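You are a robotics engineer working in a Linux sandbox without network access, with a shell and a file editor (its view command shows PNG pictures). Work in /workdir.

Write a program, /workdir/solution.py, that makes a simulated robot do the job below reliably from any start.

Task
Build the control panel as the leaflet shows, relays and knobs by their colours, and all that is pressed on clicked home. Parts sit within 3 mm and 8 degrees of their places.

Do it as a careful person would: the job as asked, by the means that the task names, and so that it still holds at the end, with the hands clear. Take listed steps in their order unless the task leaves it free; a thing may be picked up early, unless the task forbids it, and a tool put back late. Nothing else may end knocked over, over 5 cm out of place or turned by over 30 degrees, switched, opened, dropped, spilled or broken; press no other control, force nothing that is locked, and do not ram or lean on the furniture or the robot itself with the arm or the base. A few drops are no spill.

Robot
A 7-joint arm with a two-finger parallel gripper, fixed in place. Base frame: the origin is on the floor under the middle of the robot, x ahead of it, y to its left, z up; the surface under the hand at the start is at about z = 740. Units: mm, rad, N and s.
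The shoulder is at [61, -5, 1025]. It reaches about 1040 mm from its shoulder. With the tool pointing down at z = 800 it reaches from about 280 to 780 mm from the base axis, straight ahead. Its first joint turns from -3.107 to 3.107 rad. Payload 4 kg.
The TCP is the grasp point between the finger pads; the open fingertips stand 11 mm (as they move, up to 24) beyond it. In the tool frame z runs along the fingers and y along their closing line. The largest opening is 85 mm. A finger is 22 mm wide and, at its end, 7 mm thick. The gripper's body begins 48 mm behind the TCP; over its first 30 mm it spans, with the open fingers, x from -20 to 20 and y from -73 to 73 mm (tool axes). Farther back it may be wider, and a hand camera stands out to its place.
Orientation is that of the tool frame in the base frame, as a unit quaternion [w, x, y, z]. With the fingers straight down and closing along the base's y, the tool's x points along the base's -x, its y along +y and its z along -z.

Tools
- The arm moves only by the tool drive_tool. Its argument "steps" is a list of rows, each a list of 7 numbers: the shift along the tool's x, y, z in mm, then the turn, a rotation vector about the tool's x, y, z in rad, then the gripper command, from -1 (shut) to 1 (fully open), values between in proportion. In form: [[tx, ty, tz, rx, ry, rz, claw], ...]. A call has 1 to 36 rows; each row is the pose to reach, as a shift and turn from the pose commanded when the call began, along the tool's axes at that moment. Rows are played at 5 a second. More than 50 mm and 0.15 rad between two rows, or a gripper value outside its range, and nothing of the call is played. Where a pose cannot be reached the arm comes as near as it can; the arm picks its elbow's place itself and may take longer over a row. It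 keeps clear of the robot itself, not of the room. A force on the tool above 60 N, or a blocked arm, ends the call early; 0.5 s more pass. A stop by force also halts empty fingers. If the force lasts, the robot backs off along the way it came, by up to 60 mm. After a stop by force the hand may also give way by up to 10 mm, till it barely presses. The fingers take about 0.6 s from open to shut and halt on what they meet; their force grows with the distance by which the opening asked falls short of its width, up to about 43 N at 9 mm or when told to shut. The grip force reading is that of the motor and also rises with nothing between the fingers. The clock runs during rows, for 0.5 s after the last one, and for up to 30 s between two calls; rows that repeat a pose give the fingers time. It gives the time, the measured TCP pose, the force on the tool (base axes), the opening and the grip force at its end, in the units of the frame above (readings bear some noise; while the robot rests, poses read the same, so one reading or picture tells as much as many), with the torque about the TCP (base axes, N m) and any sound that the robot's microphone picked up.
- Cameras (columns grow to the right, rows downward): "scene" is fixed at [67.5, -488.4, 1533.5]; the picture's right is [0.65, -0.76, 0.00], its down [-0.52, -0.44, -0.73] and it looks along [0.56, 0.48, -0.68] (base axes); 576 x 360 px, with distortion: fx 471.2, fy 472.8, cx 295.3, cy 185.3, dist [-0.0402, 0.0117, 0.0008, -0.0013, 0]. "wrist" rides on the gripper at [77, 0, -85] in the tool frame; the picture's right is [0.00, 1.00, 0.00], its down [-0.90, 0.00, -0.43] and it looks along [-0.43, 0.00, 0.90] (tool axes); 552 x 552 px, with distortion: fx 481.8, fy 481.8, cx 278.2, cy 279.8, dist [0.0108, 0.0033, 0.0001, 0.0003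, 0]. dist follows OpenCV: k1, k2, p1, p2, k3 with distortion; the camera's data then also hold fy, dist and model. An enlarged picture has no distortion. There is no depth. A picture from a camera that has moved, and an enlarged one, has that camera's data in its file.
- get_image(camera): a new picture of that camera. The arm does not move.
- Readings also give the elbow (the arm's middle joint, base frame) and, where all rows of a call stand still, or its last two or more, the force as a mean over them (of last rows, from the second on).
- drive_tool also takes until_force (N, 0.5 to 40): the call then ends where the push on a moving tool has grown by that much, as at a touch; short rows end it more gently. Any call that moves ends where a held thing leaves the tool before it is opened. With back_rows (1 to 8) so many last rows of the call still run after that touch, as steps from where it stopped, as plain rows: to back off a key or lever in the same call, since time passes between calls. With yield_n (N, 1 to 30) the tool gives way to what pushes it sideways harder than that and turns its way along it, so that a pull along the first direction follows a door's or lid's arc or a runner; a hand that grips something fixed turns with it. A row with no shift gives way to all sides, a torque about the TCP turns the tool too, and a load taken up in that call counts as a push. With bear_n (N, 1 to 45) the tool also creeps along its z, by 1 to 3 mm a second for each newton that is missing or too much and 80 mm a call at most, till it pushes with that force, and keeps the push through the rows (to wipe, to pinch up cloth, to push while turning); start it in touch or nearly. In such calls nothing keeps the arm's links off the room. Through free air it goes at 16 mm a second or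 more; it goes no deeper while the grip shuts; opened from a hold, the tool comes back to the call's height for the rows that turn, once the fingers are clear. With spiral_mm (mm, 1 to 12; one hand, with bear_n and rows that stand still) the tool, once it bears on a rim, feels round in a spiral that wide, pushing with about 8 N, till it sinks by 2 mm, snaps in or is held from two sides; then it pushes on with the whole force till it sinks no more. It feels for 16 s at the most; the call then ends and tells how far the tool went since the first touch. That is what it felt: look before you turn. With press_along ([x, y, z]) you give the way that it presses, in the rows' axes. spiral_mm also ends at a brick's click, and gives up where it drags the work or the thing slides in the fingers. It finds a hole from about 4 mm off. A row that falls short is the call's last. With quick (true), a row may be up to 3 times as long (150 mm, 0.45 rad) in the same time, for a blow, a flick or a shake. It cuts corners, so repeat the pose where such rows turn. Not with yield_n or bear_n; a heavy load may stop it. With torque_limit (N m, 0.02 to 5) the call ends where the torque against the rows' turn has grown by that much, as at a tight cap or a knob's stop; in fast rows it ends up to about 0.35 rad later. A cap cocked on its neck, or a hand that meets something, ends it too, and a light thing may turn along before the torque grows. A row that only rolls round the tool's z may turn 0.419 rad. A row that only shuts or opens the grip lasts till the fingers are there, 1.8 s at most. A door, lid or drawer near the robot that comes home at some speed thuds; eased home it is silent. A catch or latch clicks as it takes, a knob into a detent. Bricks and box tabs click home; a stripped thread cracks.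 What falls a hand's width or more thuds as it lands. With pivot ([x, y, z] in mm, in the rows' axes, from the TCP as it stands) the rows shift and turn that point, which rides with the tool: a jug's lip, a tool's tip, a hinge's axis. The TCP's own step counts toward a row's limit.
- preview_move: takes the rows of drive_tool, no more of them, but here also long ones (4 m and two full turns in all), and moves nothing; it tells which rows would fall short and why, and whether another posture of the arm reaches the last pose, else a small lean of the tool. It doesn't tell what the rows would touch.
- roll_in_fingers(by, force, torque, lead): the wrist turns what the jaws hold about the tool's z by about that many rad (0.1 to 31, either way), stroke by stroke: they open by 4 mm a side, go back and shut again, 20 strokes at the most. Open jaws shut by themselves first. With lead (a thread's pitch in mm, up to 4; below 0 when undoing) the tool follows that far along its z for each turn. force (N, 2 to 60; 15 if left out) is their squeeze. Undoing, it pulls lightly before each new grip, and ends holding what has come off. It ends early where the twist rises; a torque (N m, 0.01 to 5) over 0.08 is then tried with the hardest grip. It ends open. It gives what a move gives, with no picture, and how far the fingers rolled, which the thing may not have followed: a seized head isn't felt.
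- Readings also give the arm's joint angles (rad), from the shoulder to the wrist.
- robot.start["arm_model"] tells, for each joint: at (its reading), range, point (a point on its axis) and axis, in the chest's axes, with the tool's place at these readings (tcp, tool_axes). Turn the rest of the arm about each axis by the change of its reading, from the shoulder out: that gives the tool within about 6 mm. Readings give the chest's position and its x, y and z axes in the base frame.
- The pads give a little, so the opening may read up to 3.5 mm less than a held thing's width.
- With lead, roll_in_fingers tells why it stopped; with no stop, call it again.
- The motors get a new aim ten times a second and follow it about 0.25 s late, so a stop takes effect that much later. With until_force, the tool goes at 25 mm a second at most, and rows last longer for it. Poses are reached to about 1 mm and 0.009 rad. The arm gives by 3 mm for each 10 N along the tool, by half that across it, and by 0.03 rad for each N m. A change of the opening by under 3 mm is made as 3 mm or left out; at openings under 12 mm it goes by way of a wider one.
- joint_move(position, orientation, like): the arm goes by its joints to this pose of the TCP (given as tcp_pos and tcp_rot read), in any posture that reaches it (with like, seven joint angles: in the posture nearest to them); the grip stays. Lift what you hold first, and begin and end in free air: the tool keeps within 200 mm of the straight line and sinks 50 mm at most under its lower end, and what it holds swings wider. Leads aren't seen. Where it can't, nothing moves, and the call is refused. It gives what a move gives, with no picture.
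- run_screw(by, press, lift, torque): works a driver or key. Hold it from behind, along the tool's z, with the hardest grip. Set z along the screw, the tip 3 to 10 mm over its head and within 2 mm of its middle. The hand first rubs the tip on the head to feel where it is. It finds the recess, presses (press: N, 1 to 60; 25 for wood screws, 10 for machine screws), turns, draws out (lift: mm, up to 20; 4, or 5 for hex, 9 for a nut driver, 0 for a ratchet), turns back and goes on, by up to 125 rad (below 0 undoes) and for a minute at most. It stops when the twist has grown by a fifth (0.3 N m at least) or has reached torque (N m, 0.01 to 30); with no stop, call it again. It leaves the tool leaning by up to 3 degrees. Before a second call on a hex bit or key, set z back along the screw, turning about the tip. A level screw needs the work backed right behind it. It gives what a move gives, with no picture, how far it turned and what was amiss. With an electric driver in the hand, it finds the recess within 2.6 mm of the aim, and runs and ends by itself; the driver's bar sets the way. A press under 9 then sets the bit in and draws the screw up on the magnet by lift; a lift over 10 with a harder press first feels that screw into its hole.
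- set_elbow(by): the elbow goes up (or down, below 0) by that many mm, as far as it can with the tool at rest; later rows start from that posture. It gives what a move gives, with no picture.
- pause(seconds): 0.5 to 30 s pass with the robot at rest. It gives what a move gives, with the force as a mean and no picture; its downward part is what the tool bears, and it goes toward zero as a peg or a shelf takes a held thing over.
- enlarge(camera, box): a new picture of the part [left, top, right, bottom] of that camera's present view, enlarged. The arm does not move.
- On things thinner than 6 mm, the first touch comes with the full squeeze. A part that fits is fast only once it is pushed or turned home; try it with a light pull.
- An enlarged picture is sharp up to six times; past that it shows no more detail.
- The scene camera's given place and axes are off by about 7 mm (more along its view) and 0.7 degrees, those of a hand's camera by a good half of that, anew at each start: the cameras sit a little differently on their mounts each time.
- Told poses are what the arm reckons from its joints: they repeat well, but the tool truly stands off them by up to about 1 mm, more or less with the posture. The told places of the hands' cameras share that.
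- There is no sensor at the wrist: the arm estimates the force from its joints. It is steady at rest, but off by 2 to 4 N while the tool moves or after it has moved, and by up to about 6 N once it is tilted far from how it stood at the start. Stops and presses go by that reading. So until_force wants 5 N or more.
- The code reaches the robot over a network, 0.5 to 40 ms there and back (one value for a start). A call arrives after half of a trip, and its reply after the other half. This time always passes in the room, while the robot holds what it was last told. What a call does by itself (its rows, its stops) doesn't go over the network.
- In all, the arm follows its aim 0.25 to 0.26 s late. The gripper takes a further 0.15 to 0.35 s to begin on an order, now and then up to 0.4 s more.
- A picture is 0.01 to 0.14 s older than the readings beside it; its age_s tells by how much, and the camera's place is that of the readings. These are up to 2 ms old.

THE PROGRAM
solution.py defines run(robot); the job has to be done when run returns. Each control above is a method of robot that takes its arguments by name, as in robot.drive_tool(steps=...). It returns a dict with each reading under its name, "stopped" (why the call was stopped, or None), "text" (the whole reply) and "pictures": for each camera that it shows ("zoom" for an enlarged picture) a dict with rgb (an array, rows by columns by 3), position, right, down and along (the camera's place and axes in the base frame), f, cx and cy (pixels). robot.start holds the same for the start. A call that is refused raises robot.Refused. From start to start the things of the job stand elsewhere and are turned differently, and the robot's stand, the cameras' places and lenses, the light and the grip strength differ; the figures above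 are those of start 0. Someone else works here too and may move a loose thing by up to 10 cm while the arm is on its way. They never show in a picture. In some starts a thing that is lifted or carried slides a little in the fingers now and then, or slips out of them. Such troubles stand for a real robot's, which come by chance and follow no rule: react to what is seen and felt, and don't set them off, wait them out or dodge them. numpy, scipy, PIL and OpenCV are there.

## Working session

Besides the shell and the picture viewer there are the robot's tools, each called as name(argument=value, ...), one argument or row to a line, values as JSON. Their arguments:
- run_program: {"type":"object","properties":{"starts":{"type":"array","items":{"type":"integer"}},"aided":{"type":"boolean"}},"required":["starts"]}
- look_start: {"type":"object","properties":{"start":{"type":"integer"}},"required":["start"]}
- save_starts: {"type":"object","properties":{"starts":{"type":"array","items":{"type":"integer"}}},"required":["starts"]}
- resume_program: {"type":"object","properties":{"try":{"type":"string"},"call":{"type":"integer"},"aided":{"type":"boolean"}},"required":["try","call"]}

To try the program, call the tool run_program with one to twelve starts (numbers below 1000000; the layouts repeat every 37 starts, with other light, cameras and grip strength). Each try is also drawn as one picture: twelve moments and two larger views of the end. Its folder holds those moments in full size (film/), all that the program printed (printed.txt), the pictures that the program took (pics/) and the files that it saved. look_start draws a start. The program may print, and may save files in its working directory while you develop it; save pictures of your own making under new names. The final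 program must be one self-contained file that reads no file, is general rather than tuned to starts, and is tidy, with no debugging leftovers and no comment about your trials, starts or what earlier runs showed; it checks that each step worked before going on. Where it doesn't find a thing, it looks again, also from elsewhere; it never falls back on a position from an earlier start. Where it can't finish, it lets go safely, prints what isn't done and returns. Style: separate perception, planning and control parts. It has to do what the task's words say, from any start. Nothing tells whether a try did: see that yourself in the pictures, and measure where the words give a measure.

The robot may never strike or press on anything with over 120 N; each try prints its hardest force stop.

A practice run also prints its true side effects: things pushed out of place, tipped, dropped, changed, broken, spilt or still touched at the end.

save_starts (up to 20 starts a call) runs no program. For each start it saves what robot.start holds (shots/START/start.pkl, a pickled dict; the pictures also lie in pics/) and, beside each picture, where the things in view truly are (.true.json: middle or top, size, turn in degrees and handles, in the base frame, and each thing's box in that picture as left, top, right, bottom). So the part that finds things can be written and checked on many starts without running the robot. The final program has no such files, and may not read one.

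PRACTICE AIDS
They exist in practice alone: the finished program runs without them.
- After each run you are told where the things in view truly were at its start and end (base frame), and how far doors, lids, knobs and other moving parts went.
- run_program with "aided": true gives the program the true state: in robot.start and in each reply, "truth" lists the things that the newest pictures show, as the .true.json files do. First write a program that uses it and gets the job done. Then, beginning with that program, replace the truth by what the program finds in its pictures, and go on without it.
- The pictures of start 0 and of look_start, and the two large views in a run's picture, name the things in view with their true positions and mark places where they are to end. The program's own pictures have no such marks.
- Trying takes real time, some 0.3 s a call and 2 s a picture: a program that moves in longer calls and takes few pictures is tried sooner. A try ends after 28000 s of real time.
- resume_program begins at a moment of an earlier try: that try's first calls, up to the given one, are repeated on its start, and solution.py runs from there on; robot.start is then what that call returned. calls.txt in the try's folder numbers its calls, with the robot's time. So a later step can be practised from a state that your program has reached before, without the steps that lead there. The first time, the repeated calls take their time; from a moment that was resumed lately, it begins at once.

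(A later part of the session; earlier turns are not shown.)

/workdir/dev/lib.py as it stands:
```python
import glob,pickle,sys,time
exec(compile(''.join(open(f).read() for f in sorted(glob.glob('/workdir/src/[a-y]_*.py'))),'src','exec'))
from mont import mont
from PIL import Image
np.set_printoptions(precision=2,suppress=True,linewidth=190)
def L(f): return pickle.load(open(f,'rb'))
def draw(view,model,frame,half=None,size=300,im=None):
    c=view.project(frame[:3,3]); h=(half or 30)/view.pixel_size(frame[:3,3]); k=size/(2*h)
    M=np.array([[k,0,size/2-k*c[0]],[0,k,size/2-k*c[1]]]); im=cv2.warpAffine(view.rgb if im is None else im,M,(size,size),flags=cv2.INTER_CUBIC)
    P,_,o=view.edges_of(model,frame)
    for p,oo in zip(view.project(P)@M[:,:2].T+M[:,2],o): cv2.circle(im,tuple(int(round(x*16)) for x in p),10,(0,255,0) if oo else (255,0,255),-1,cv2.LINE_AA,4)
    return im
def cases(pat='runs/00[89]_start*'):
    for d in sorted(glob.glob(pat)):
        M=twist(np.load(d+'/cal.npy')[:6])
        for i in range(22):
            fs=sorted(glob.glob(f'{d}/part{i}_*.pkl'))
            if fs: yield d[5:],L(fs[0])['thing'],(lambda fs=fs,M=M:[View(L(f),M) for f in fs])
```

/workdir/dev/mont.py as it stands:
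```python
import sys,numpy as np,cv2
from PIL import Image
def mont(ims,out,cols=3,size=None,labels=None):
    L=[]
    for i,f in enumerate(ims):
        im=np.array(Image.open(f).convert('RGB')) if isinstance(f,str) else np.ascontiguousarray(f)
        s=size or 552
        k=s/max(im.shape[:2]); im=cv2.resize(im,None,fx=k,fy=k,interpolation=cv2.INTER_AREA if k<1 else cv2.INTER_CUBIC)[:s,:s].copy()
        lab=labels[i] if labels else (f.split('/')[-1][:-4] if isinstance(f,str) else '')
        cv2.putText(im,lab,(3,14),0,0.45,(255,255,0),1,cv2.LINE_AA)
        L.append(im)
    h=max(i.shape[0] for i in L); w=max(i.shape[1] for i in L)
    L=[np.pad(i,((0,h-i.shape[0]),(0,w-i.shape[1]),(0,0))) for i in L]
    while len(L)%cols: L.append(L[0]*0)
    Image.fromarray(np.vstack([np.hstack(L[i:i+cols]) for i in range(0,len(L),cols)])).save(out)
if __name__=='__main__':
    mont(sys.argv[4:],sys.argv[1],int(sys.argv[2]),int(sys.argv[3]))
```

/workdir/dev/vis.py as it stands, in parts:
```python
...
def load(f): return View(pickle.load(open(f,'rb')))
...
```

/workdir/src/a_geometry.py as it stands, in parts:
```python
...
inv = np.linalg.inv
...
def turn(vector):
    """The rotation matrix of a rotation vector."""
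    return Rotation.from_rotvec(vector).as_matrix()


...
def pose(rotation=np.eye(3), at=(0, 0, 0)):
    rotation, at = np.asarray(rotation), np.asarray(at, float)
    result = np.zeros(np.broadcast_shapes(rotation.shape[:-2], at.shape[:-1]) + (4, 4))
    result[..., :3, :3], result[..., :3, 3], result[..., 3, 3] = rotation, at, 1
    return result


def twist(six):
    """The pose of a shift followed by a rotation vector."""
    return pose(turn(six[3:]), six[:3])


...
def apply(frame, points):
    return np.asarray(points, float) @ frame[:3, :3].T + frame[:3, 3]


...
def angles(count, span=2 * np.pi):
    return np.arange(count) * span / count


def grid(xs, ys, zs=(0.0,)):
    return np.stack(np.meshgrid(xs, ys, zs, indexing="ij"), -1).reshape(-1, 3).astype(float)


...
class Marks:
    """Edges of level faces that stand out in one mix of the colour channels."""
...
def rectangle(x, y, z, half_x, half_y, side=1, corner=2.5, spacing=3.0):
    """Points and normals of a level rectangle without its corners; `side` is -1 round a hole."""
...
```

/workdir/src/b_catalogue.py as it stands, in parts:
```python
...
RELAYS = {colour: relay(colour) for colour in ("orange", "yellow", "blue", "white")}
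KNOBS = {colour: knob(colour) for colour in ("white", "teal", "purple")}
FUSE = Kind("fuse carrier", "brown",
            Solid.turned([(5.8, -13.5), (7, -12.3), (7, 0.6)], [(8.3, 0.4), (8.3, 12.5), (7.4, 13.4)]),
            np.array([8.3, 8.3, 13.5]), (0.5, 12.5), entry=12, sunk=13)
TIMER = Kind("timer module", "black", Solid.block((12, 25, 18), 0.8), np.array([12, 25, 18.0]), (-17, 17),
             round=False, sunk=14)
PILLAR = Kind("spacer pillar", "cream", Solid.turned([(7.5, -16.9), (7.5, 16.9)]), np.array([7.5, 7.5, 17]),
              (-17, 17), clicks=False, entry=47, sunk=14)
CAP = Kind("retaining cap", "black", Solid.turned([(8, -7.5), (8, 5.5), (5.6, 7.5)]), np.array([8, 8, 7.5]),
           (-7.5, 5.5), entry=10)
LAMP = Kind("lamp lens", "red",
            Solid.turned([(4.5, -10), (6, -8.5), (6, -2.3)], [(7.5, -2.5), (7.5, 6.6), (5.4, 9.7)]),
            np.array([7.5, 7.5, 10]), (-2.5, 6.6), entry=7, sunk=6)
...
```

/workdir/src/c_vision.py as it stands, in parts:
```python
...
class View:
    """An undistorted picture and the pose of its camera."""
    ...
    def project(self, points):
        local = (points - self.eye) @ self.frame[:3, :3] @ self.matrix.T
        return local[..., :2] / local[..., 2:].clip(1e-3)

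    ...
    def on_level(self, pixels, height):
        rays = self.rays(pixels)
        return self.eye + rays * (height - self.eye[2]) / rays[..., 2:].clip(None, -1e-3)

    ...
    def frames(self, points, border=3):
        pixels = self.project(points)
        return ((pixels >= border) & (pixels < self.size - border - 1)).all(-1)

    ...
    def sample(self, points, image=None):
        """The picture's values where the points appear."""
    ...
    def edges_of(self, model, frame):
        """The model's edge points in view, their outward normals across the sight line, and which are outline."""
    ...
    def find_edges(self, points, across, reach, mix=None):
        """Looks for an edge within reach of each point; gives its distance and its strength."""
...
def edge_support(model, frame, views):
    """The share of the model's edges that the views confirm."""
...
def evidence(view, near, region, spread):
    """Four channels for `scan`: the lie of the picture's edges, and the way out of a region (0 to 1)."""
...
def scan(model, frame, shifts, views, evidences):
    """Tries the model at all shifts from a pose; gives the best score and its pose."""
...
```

View /workdir/view/m.png

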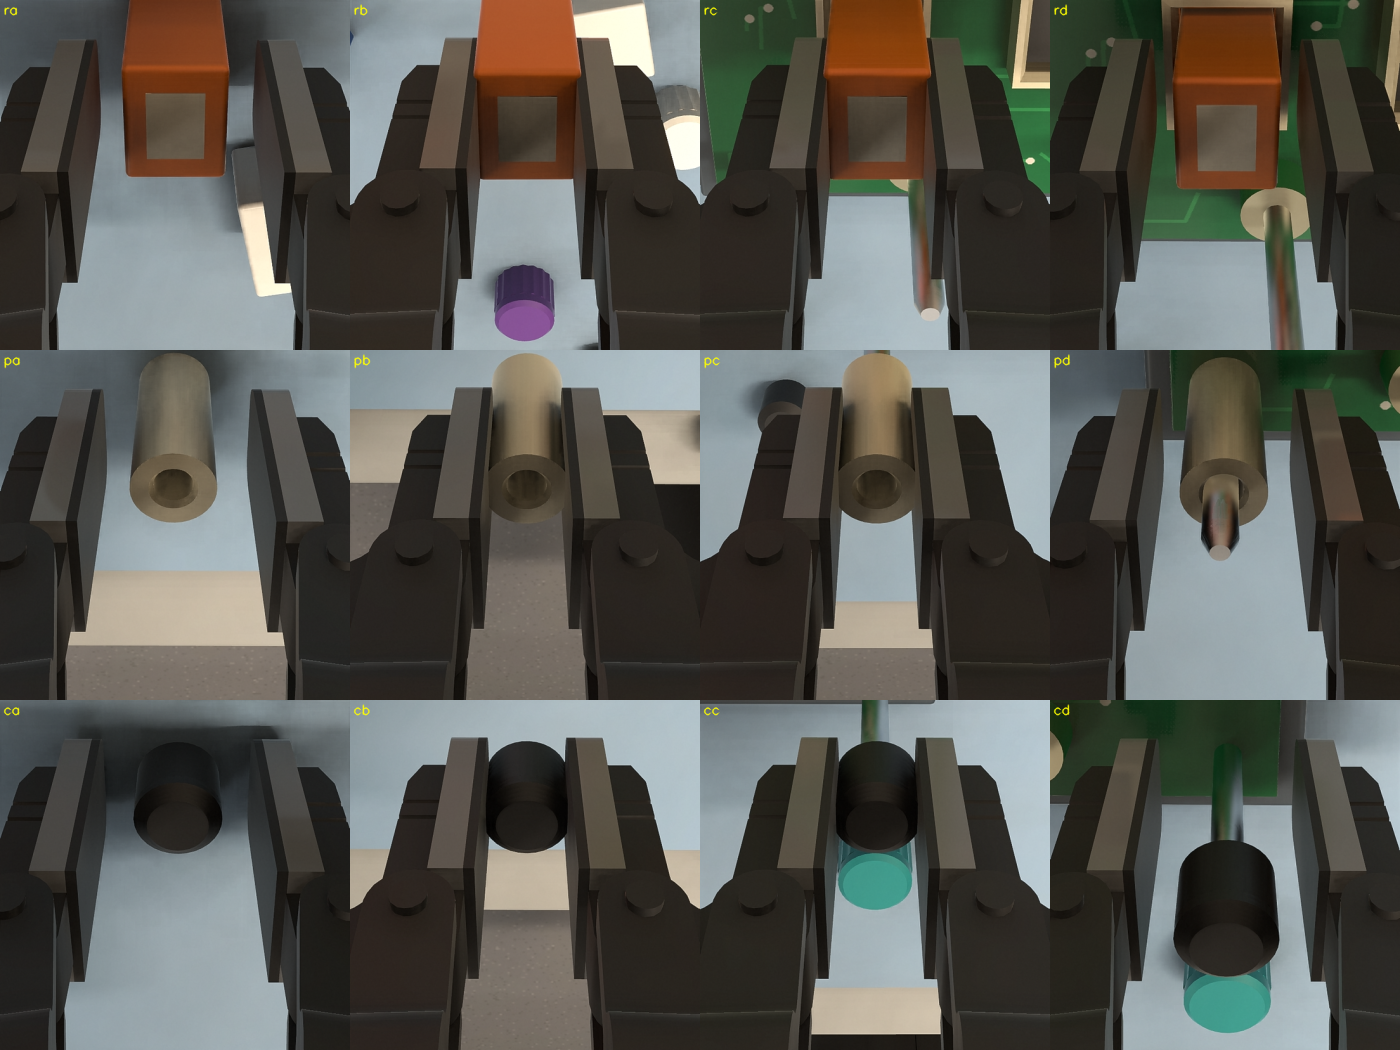

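```bash
cd /workdir
python dev/mont.py view/m.png 3 576 $(for i in $(seq 0 11); do echo shots/$i/pics/000_scene.png; done)
```

```text
(no output)
```

View /workdir/view/m.png

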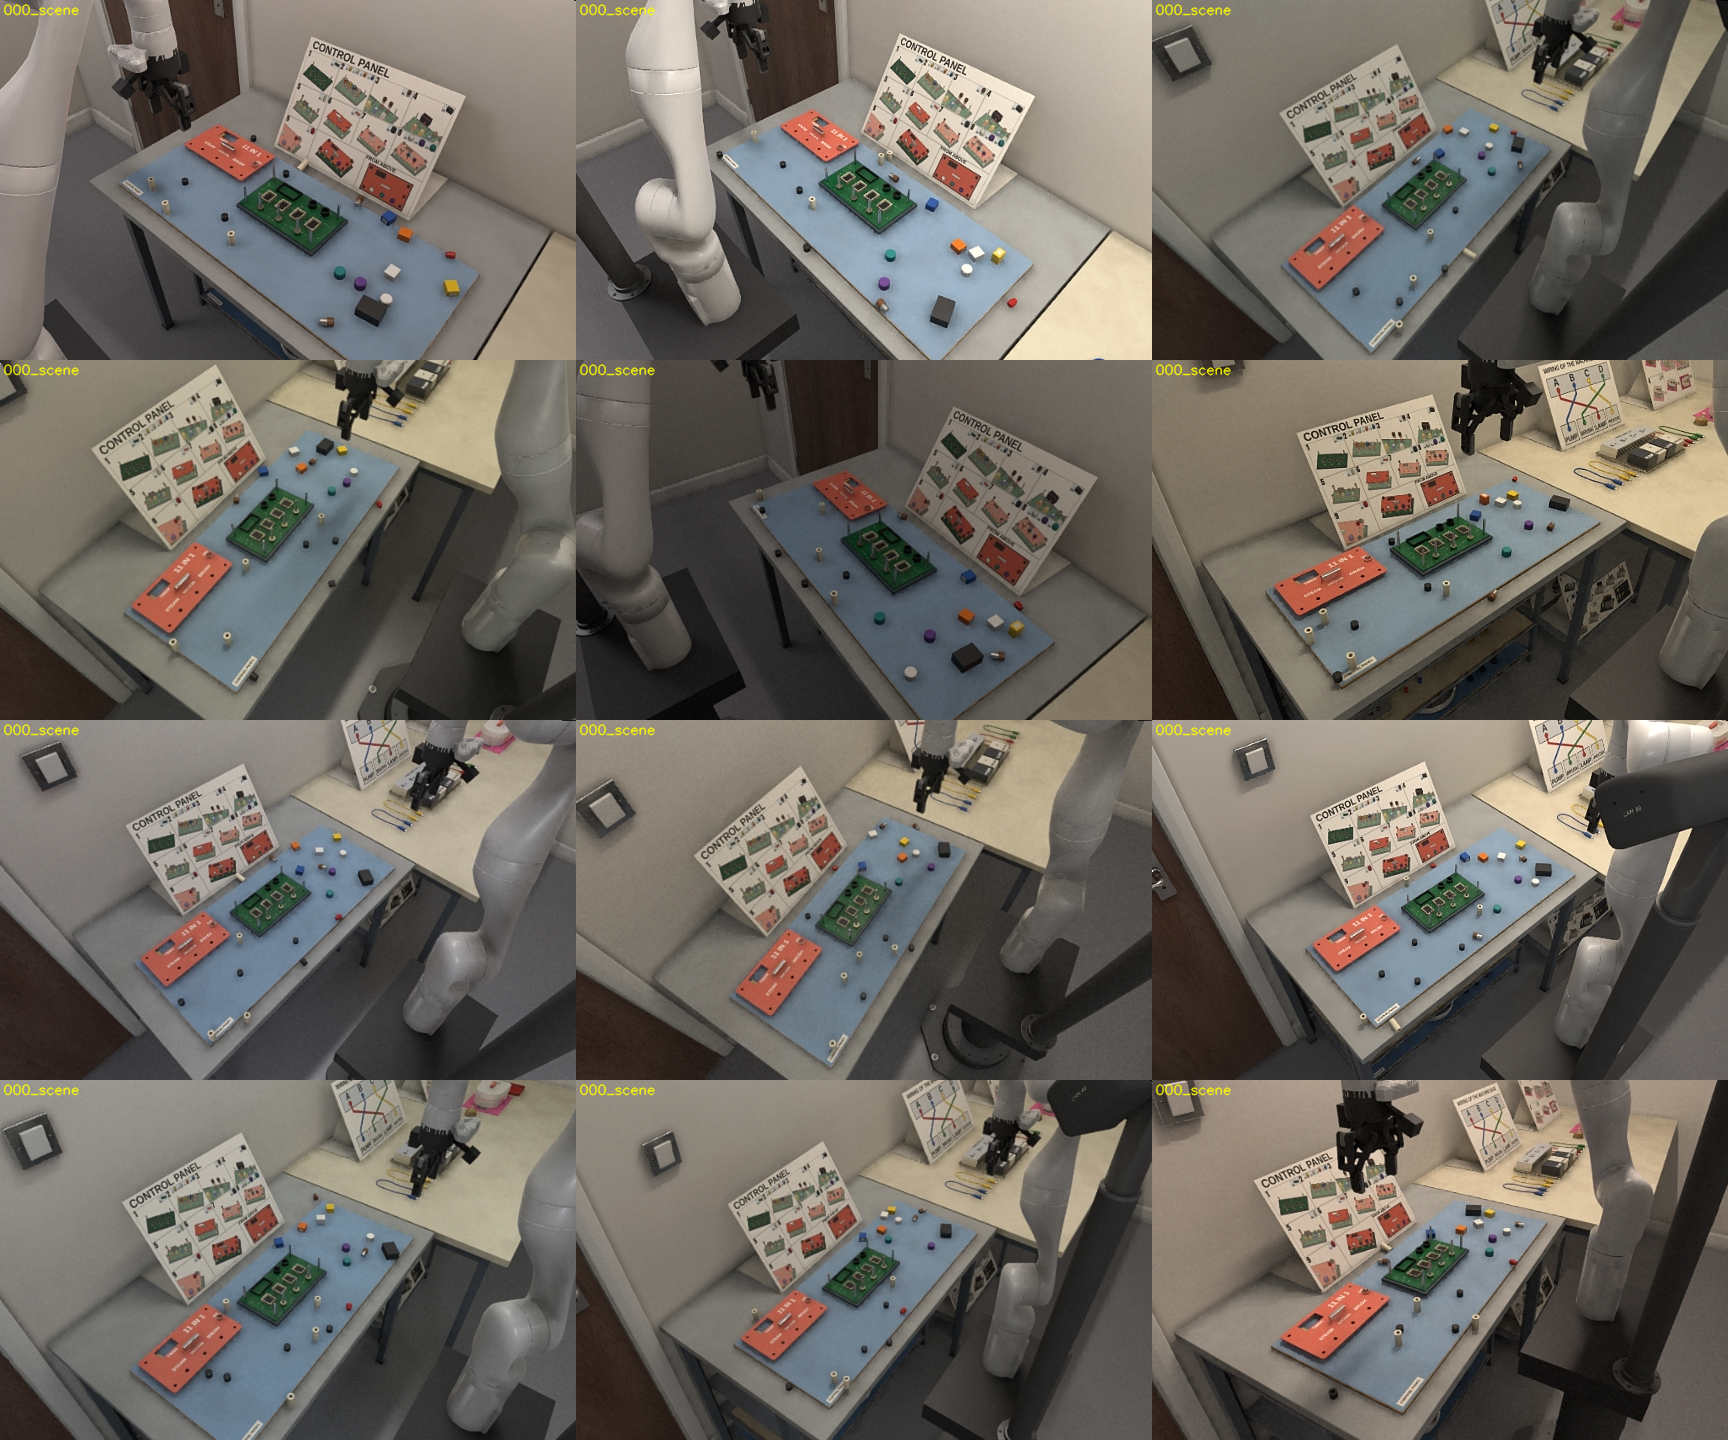

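```bash
cd /workdir && cat > /tmp/s.py <<'E'
import sys; sys.path.insert(0,'dev')
exec(open('dev/lib.py').read())
sift=cv2.SIFT_create(contrastThreshold=0.01)
ims=[]
for s in (0,3,5,6,11):
    d=f'runs/008_start{s}'; c=np.load(d+'/cal.npy'); M=twist(c[:6]); B=twist(c[6:12]); print(s,c[6:12])
    V=[View(L(f),M) for f in sorted(glob.glob(d+'/sur*.pkl')+glob.glob(d+'/leaf.pkl')+glob.glob(d+'/cal*.pkl'))]
    # plane sweep
    def frame(x0,lean): return B@pose(turn(-(np.pi/2-lean)*Y),(x0,0,-10))
    g=grid(np.arange(10,200,1.),np.arange(-170,170,1.)).reshape(190,340,3)
    def cost(p):
        P=apply(frame(*p),g); S=[];W=[]
        for v in V:
            px=v.project(P); ok=v.frames(P)&(px[...,1]<355)
            if ok.sum()<1500: continue
            a=v.sample(P)[...,1]; a=a/cv2.GaussianBlur(a,(0,0),8)-1; S.append(a*ok);W.append(ok)
        S=np.array(S);W=np.array(W); n=W.sum(0); m=S.sum(0)/n.clip(1)
        return (((S-m)*W)**2).sum()/((S*(n>1))**2).sum()
    r=sorted((cost((x,l)),x,l) for x in range(150,175,3) for l in np.arange(0.2,0.8,0.06))[0]
    from scipy.optimize import minimize
    o=minimize(cost,r[1:],method='Nelder-Mead',options=dict(xatol=.005,fatol=1e-4)); print(o.fun,o.x,np.degrees(o.x[1]))
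    G=grid(np.arange(330,-20,-.5),np.arange(230,-230,-.5)).reshape(700,920,3)
    if glob.glob(d+'/leaf.pkl'):
        v=View(L(d+'/leaf.pkl'),M); ims.append(v.sample(apply(frame(*o.x),G),v.rgb))
mont(ims[:4],'view/m.png',2,920)
E
python /tmp/s.py
```

```text
0 [632.8    7.21 750.44  -0.     0.     0.  ]
0.03170970880850512 [164.04   0.49] 28.055974642956095
3 [632.8    8.15 749.98  -0.     0.     0.  ]
0.041040612094704144 [164.21   0.52] 29.758987530097034
5 [633.14 107.21 750.13  -0.    -0.     0.  ]
0.06147372914676532 [151.61   0.51] 29.443799150050143
6 [583.45   7.24 750.07  -0.    -0.     0.  ]
0.028934208028798706 [163.64   0.52] 29.713959112456415
11 [482.39  56.91 750.23  -0.     0.     0.  ]
0.035607702545037485 [163.09   0.51] 29.38924460890384
```

View /workdir/view/m.png

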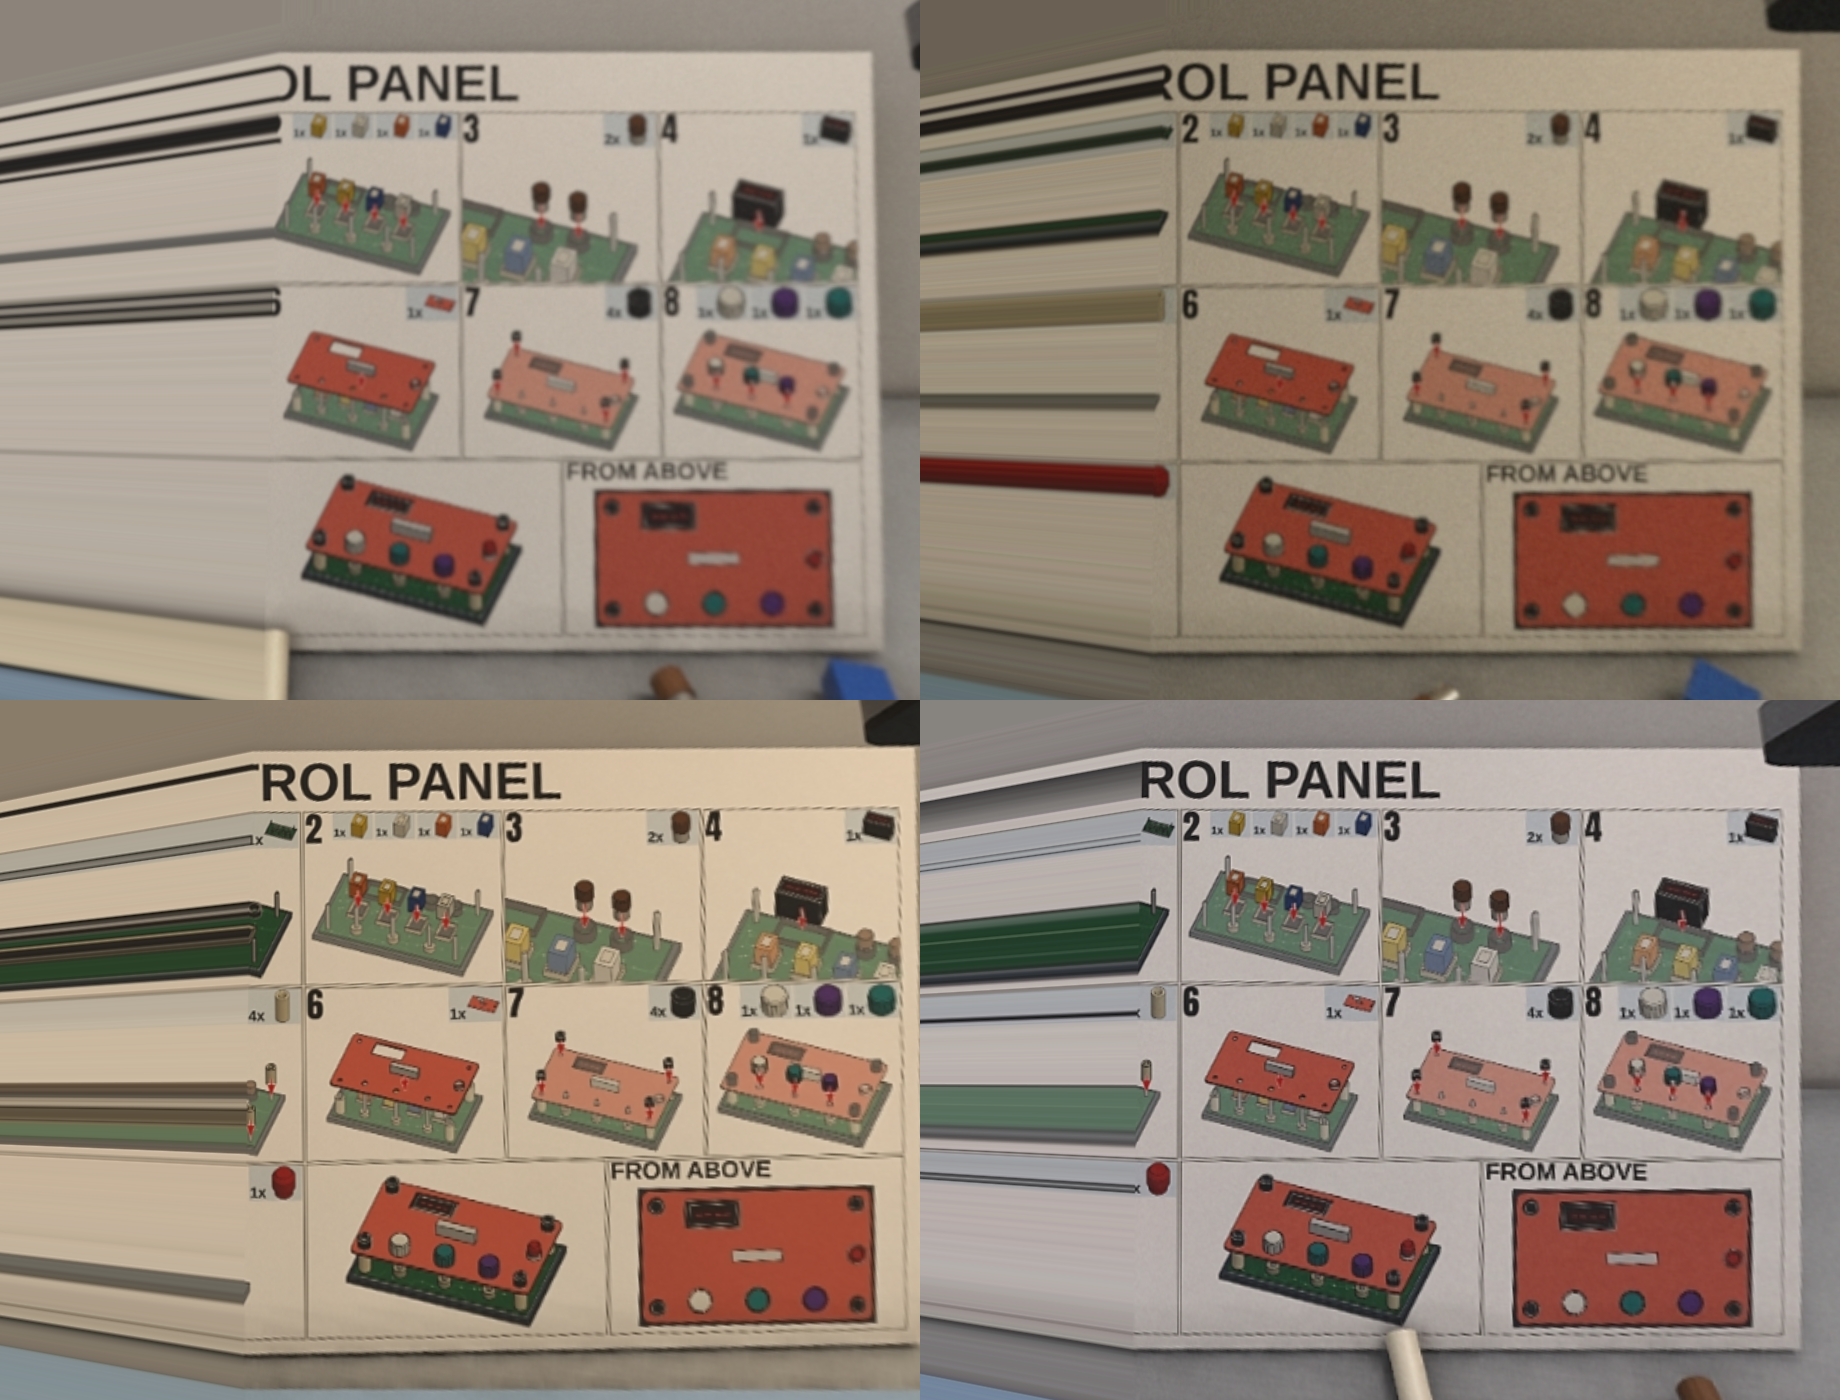

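```bash
cd /workdir
cat > /tmp/s.py <<'E'
import sys; sys.path.insert(0,'dev')
exec(open('dev/lib.py').read())
ims=[]
for s in (0,3,5,6,11):
    d=f'runs/008_start{s}'; c=np.load(d+'/cal.npy'); M=twist(c[:6]); B=twist(c[6:12])
    V=[View(L(f),M) for f in sorted(glob.glob(d+'/sur*.pkl'))]
    G=grid(np.arange(300,-300,-1.),np.arange(550,-550,-1.),[-5]).reshape(600,1100,3); P=apply(B,G)
    S=[]
    for v in V:
        px=v.project(P); ok=v.frames(P)&(px[...,1]<355); a=v.sample(P); a[~ok]=np.nan; S.append(a)
        mat=ok&(abs(G[...,0]+35)<150)&(abs(G[...,1])<390); tab=ok&(abs(G[...,1])<460)&(G[...,0]>-235)&(G[...,0]<155)&((abs(G[...,0]+35)>175)|(abs(G[...,1])>415))
        if mat.sum()>3000 and tab.sum()>3000: print(s,np.median(a[mat],0).round(),np.median(a[tab],0).round(),np.median(a[mat],0)/np.median(a[tab],0))
    import warnings; warnings.simplefilter('ignore')
    ims.append(np.nan_to_num(np.nanmedian(S,0)).astype(np.uint8))
mont([ims[0],ims[2],ims[4]],'view/m.png',1,1100)
E
python /tmp/s.py | awk 'NR%2'
```

```text
0 [127. 143. 159.] [154. 150. 143.] [0.82 0.96 1.11]
0 [114. 130. 146.] [136. 133. 128.] [0.84 0.98 1.14]
0 [119. 125. 125.] [125. 121. 116.] [0.96 1.03 1.08]
0 [124. 140. 156.] [146. 140. 133.] [0.85 1.   1.17]
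3 [112. 126. 130.] [138. 129. 112.] [0.82 0.97 1.16]
3 [ 93. 105. 108.] [117. 111.  97.] [0.79 0.94 1.12]
3 [160. 118. 102.] [118. 112.  98.] [1.35 1.05 1.05]
3 [89. 98. 99.] [105.  98.  85.] [0.84 1.   1.16]
5 [144. 157. 161.] [169. 157. 139.] [0.85 1.   1.16]
5 [138. 151. 155.] [163. 152. 134.] [0.85 0.99 1.16]
5 [207. 129. 116.] [144. 133. 116.] [1.44 0.97 1.  ]
5 [129. 139. 140.] [155. 142. 124.] [0.83 0.98 1.14]
6 [128. 148. 174.] [152. 149. 151.] [0.84 0.99 1.15]
6 [110. 129. 152.] [132. 131. 132.] [0.83 0.99 1.15]
6 [199. 134. 136.] [138. 136. 138.] [1.44 0.99 0.99]
6 [101. 117. 138.] [125. 121. 122.] [0.81 0.96 1.13]
11 [145. 165. 185.] [170. 164. 159.] [0.86 1.01 1.17]
11 [114. 132. 149.] [132. 127. 123.] [0.87 1.03 1.21]
11 [195. 139. 144.] [140. 135. 130.] [1.4  1.03 1.11]
11 [117. 130. 146.] [160. 154. 148.] [0.73 0.84 0.99]
```

View /workdir/view/m.png

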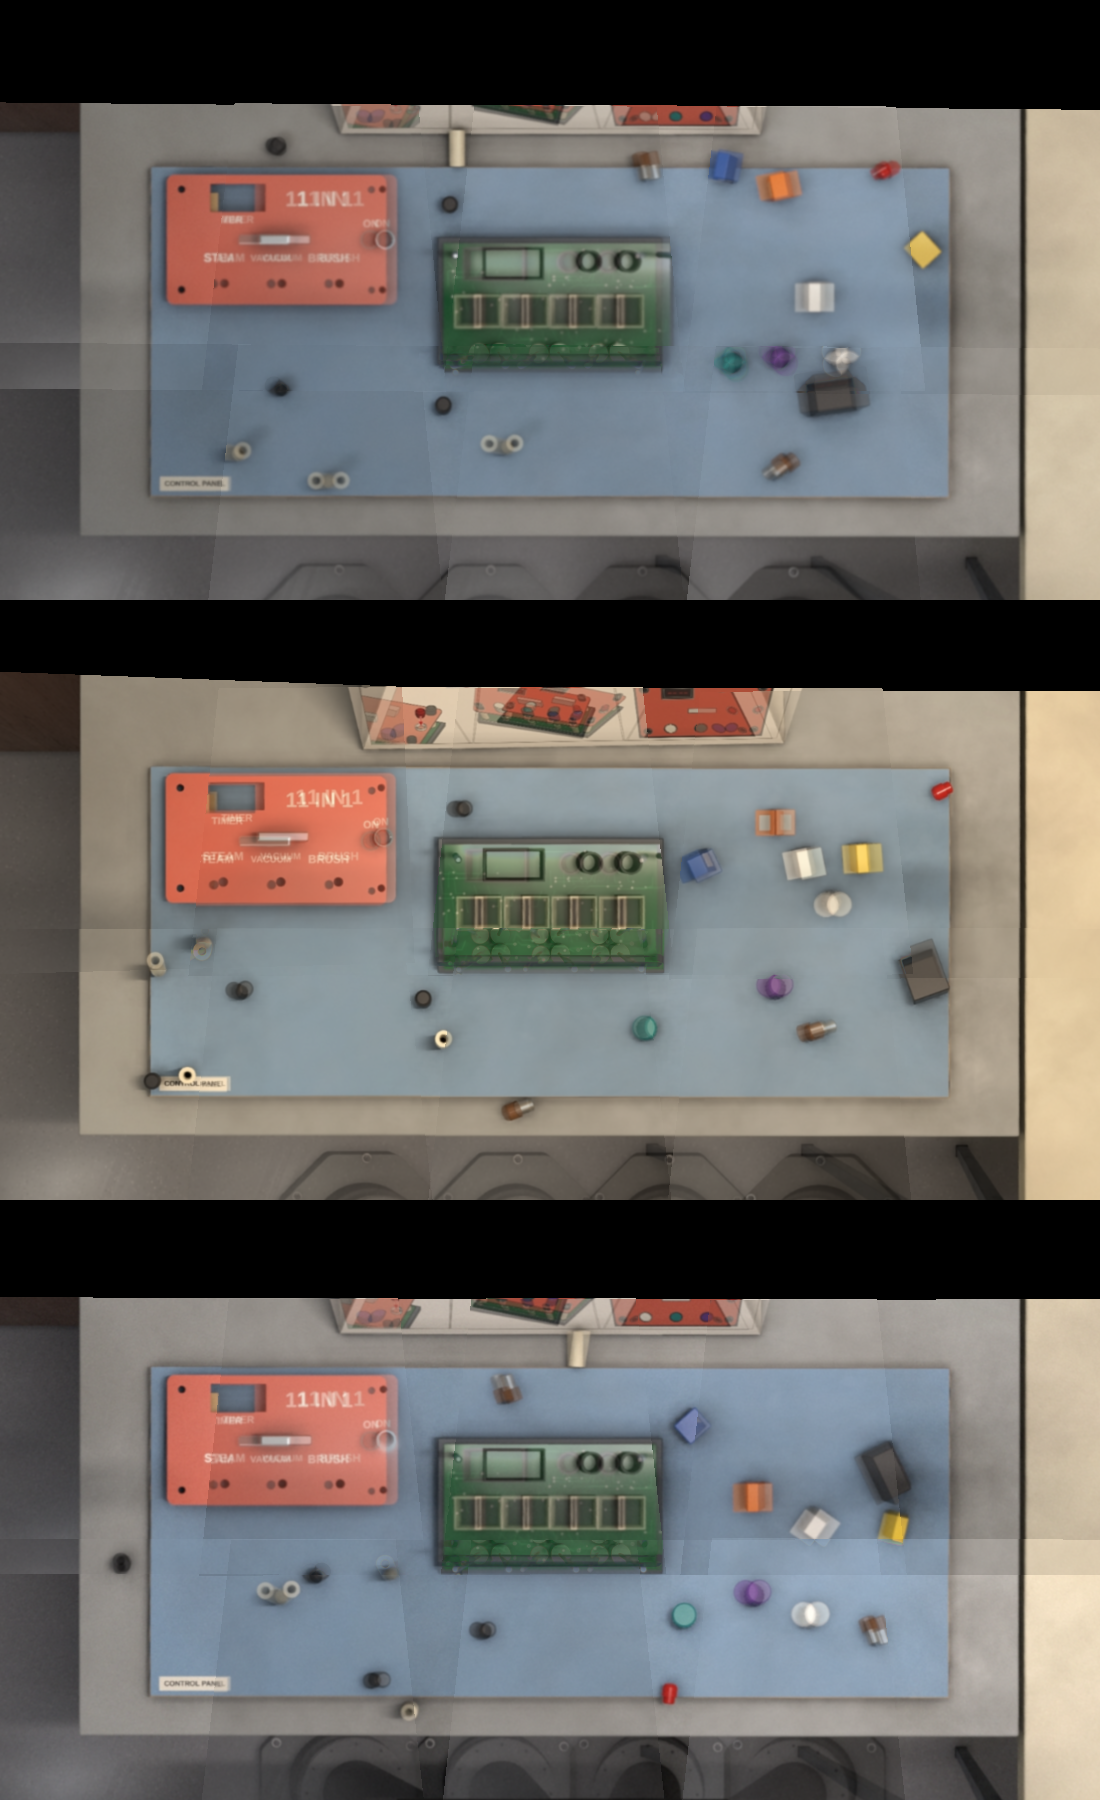

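```bash
cd /workdir && cat > /tmp/s.py <<'E'
import sys; sys.path.insert(0,'dev')
exec(open('dev/lib.py').read())
# mat outline
for s in (0,5,11):
    d=f'runs/008_start{s}'; c=np.load(d+'/cal.npy'); M=twist(c[:6]); B=twist(c[6:12])
    V=[View(L(f),M) for f in sorted(glob.glob(d+'/sur*.pkl'))]
    m=Marks((-1,0,1),rectangle(-31,0,0,164,398,spacing=5)); out={}
    for v in V:
        P,A,_=v.edges_of(m,B); k=v.project(P)[:,1]<355; P,A=P[k],A[k]
        if not len(P): continue
        o,st=v.find_edges(P,A,5,m.mix)
        for n,dv in dict(px=X,nx=-X,py=Y,ny=-Y).items(): out.setdefault(n,[]).extend(o[(A@dv>.7)&(st>3)])
    print(s,{n:round(float(np.median(x)),1) for n,x in out.items()})
K={k.name:k for k in [*RELAYS.values(),*KNOBS.values(),FUSE,TIMER,PILLAR,CAP]}; K['pilot lamp lens']=LAMP
def stances(k):
    if k.round: return [np.eye(3),turn(np.pi*X)]+[turn(a*Z)@turn(np.pi/2*Y) for a in angles(24)]
    return [turn(a*Z)@r for r in (np.eye(3),turn(np.pi/2*X),turn(np.pi/2*Y)) for a in angles(15,np.pi)]
res=[]
for name,t,V in cases():
    k=K.get(t['name'])
    if not k: print('skip',t['name']); continue
    V=V(); c=np.array(t['centre']); E=[evidence(v,c,np.zeros(v.rgb.shape[:2]),1.2) for v in V]
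    sh=grid(np.arange(-3,4,1.5),np.arange(-3,4,1.5))
    f=sorted((scan(k.model,pose(R,c),sh,V,E) for R in stances(k)),key=lambda h:-h[0])[:3]
    f=[fit(k.model,T,V,(2.5,1.5,1,.6)) for _,T in f]; s=[edge_support(k.model,T,V) for T in f]
    res.append((name,t,f[np.argmax(s)],max(s)))
pickle.dump(res,open('dev/fits.pkl','wb')); print([(r[0],r[1]['name'],round(r[3],2)) for r in res if r[3]<.85],len(res))
E
time python /tmp/s.py
```

```text
0 {'px': -1.2, 'nx': 0.3, 'py': 0.4, 'ny': 0.1}
5 {'px': -1.5, 'nx': 0.4, 'py': 0.5, 'ny': 0.1}
11 {'px': -1.5, 'nx': 0.7, 'py': 1.0, 'ny': -0.1}
skip faceplate
skip faceplate
skip faceplate
skip faceplate
skip faceplate
skip lamp
skip ring
skip handle
skip hole
[('008_start0', 'blue relay', np.float64(0.81)), ('008_start11', 'white relay', np.float64(0.82)), ('008_start11', 'orange relay', np.float64(0.81)), ('008_start11', 'spacer pillar', np.float64(0.82)), ('008_start11', 'retaining cap', np.float64(0.71)), ('008_start11', 'spacer pillar', np.float64(0.79)), ('008_start11', 'spacer pillar', np.float64(0.72)), ('008_start11', 'retaining cap', np.float64(0.75)), ('008_start11', 'spacer pillar', np.float64(0.74)), ('008_start5', 'white relay', np.float64(0.73))] 78
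real	0m12.942s
user	0m13.063s
sys	0m0.092s
```

```bash
cd /workdir && cat > /tmp/s.py <<'E'
import sys; sys.path.insert(0,'dev')
exec(open('dev/lib.py').read())
K={k.name:k for k in [*RELAYS.values(),*KNOBS.values(),FUSE,TIMER,PILLAR,CAP]}; K['lamp']=LAMP
res=L('dev/fits.pkl'); it=iter(res); ims=[];lab=[]; stats={}; casts={}
for name,t,V in cases():
    k=K.get(t['name'])
    if not k: continue
    V=V()
    if k is LAMP: T=pose(at=t['centre']); s=1
    else: _,_,T,s=next(it)
    B=twist(np.load(f'runs/{name}/cal.npy')[6:12])
    for v in V:
        px=grid(np.arange(5,550,10),np.arange(5,550,10))[:,:2]; g=apply(inv(B),v.on_level(px,750))
        mat=(abs(g[:,0]+31.5)<160)&(abs(g[:,1])<395)&~((abs(g[:,0])<70)&(abs(g[:,1])<120))&~((abs(g[:,0]-60)<70)&(abs(g[:,1]-272)<120))
        if mat.sum()<200: continue
        w=np.median(v.smooth[px[mat,1].astype(int),px[mat,0].astype(int)],0)/[.84,.99,1.15]
        casts.setdefault(name,[]).append([*(w/w[1])[::2],w[1]])
        P=apply(T,grid(*[np.linspace(-.55,.55,5)]*3)*k.half)
        if k is FUSE: P=apply(T,grid(*[np.linspace(-4,4,5)]*3)+7*Z)
        stats.setdefault(k.name,[]).append(v.sample(P)/w)
        if s<.8: ims.append(draw(v,k.model,T,30,230)); lab.append(f'{name[4:]} {s:.2f}')
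for n,c in casts.items(): print(n,np.mean(c,0),np.std(c,0))
pickle.dump(stats,open('dev/colstats.pkl','wb'))
for n,c in stats.items():
    c=np.vstack(c); o=np.argsort(c.sum(1)); print(n,*[np.median(c[x],0) for x in np.array_split(o,7)])
mont(ims,'view/m.png',6,230,lab)
E
time python /tmp/s.py
```

```text
008_start0 [  1.03   0.96 128.38] [ 0.01  0.01 12.05]
008_start11 [  1.03   0.97 139.81] [ 0.01  0.01 14.21]
008_start3 [  1.05   0.89 111.4 ] [0.01 0.01 9.49]
008_start5 [  1.08   0.89 145.29] [ 0.01  0.01 15.23]
008_start6 [  1.01   1.02 129.88] [ 0.01  0.01 11.96]
009_start6 [  1.01   1.01 135.  ] [0.01 0.   5.87]
yellow relay [1.04 0.86 0.26] [1.45 1.22 0.29] [1.43 1.23 0.38] [1.56 1.31 0.31] [1.57 1.32 0.39] [1.63 1.4  0.75] [1.7  1.47 0.81]
timer module [0.39 0.38 0.39] [0.41 0.4  0.4 ] [0.43 0.42 0.43] [0.48 0.47 0.48] [0.54 0.52 0.53] [0.66 0.64 0.65] [0.72 0.7  0.71]
white relay [0.86 0.88 0.91] [1.46 1.46 1.44] [1.49 1.49 1.47] [1.5  1.51 1.49] [1.56 1.52 1.48] [1.57 1.56 1.53] [1.64 1.69 1.67]
fuse carrier [0.45 0.33 0.25] [0.64 0.45 0.31] [0.71 0.49 0.34] [0.75 0.53 0.38] [0.79 0.57 0.44] [0.84 0.64 0.52] [0.95 0.76 0.66]
orange relay [0.72 0.41 0.24] [1.43 0.74 0.25] [1.5  0.8  0.27] [1.47 0.84 0.45] [1.52 0.92 0.57] [1.65 1.04 0.72] [1.49 1.36 1.27]
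blue relay [0.23 0.38 0.68] [0.32 0.58 1.06] [0.35 0.62 1.09] [0.52 0.69 1.11] [0.58 0.73 1.14] [0.74 0.86 1.2 ] [0.83 0.95 1.29]
spacer pillar [0.15 0.14 0.12] [0.76 0.76 0.69] [0.89 0.87 0.78] [0.99 0.95 0.84] [1.16 1.09 0.94] [1.46 1.39 1.22] [1.6  1.52 1.35]
retaining cap [0.17 0.19 0.21] [0.24 0.25 0.26] [0.3 0.3 0.3] [0.37 0.36 0.36] [0.44 0.43 0.44] [0.49 0.48 0.48] [0.57 0.55 0.55]
teal knob [0.14 0.4  0.45] [0.29 0.73 0.76] [0.29 0.86 0.88] [0.42 0.87 0.89] [0.45 0.89 0.91] [0.59 0.96 0.98] [0.61 0.98 1.  ]
purple knob [0.31 0.23 0.5 ] [0.59 0.38 0.82] [0.69 0.44 0.95] [0.72 0.49 0.96] [0.74 0.51 0.98] [0.81 0.63 1.02] [0.84 0.66 1.05]
white knob [0.7  0.74 0.78] [0.84 0.87 0.9 ] [1.43 1.39 1.37] [1.5  1.44 1.4 ] [1.51 1.46 1.43] [1.52 1.48 1.45] [1.56 1.51 1.48]
lamp lens [0.65 0.18 0.18] [0.94 0.21 0.19] [1.08 0.24 0.21] [1.14 0.25 0.22] [1.16 0.28 0.25] [1.18 0.3  0.27] [1.19 0.41 0.4 ]
real	0m1.510s
user	0m1.606s
sys	0m0.064s
```

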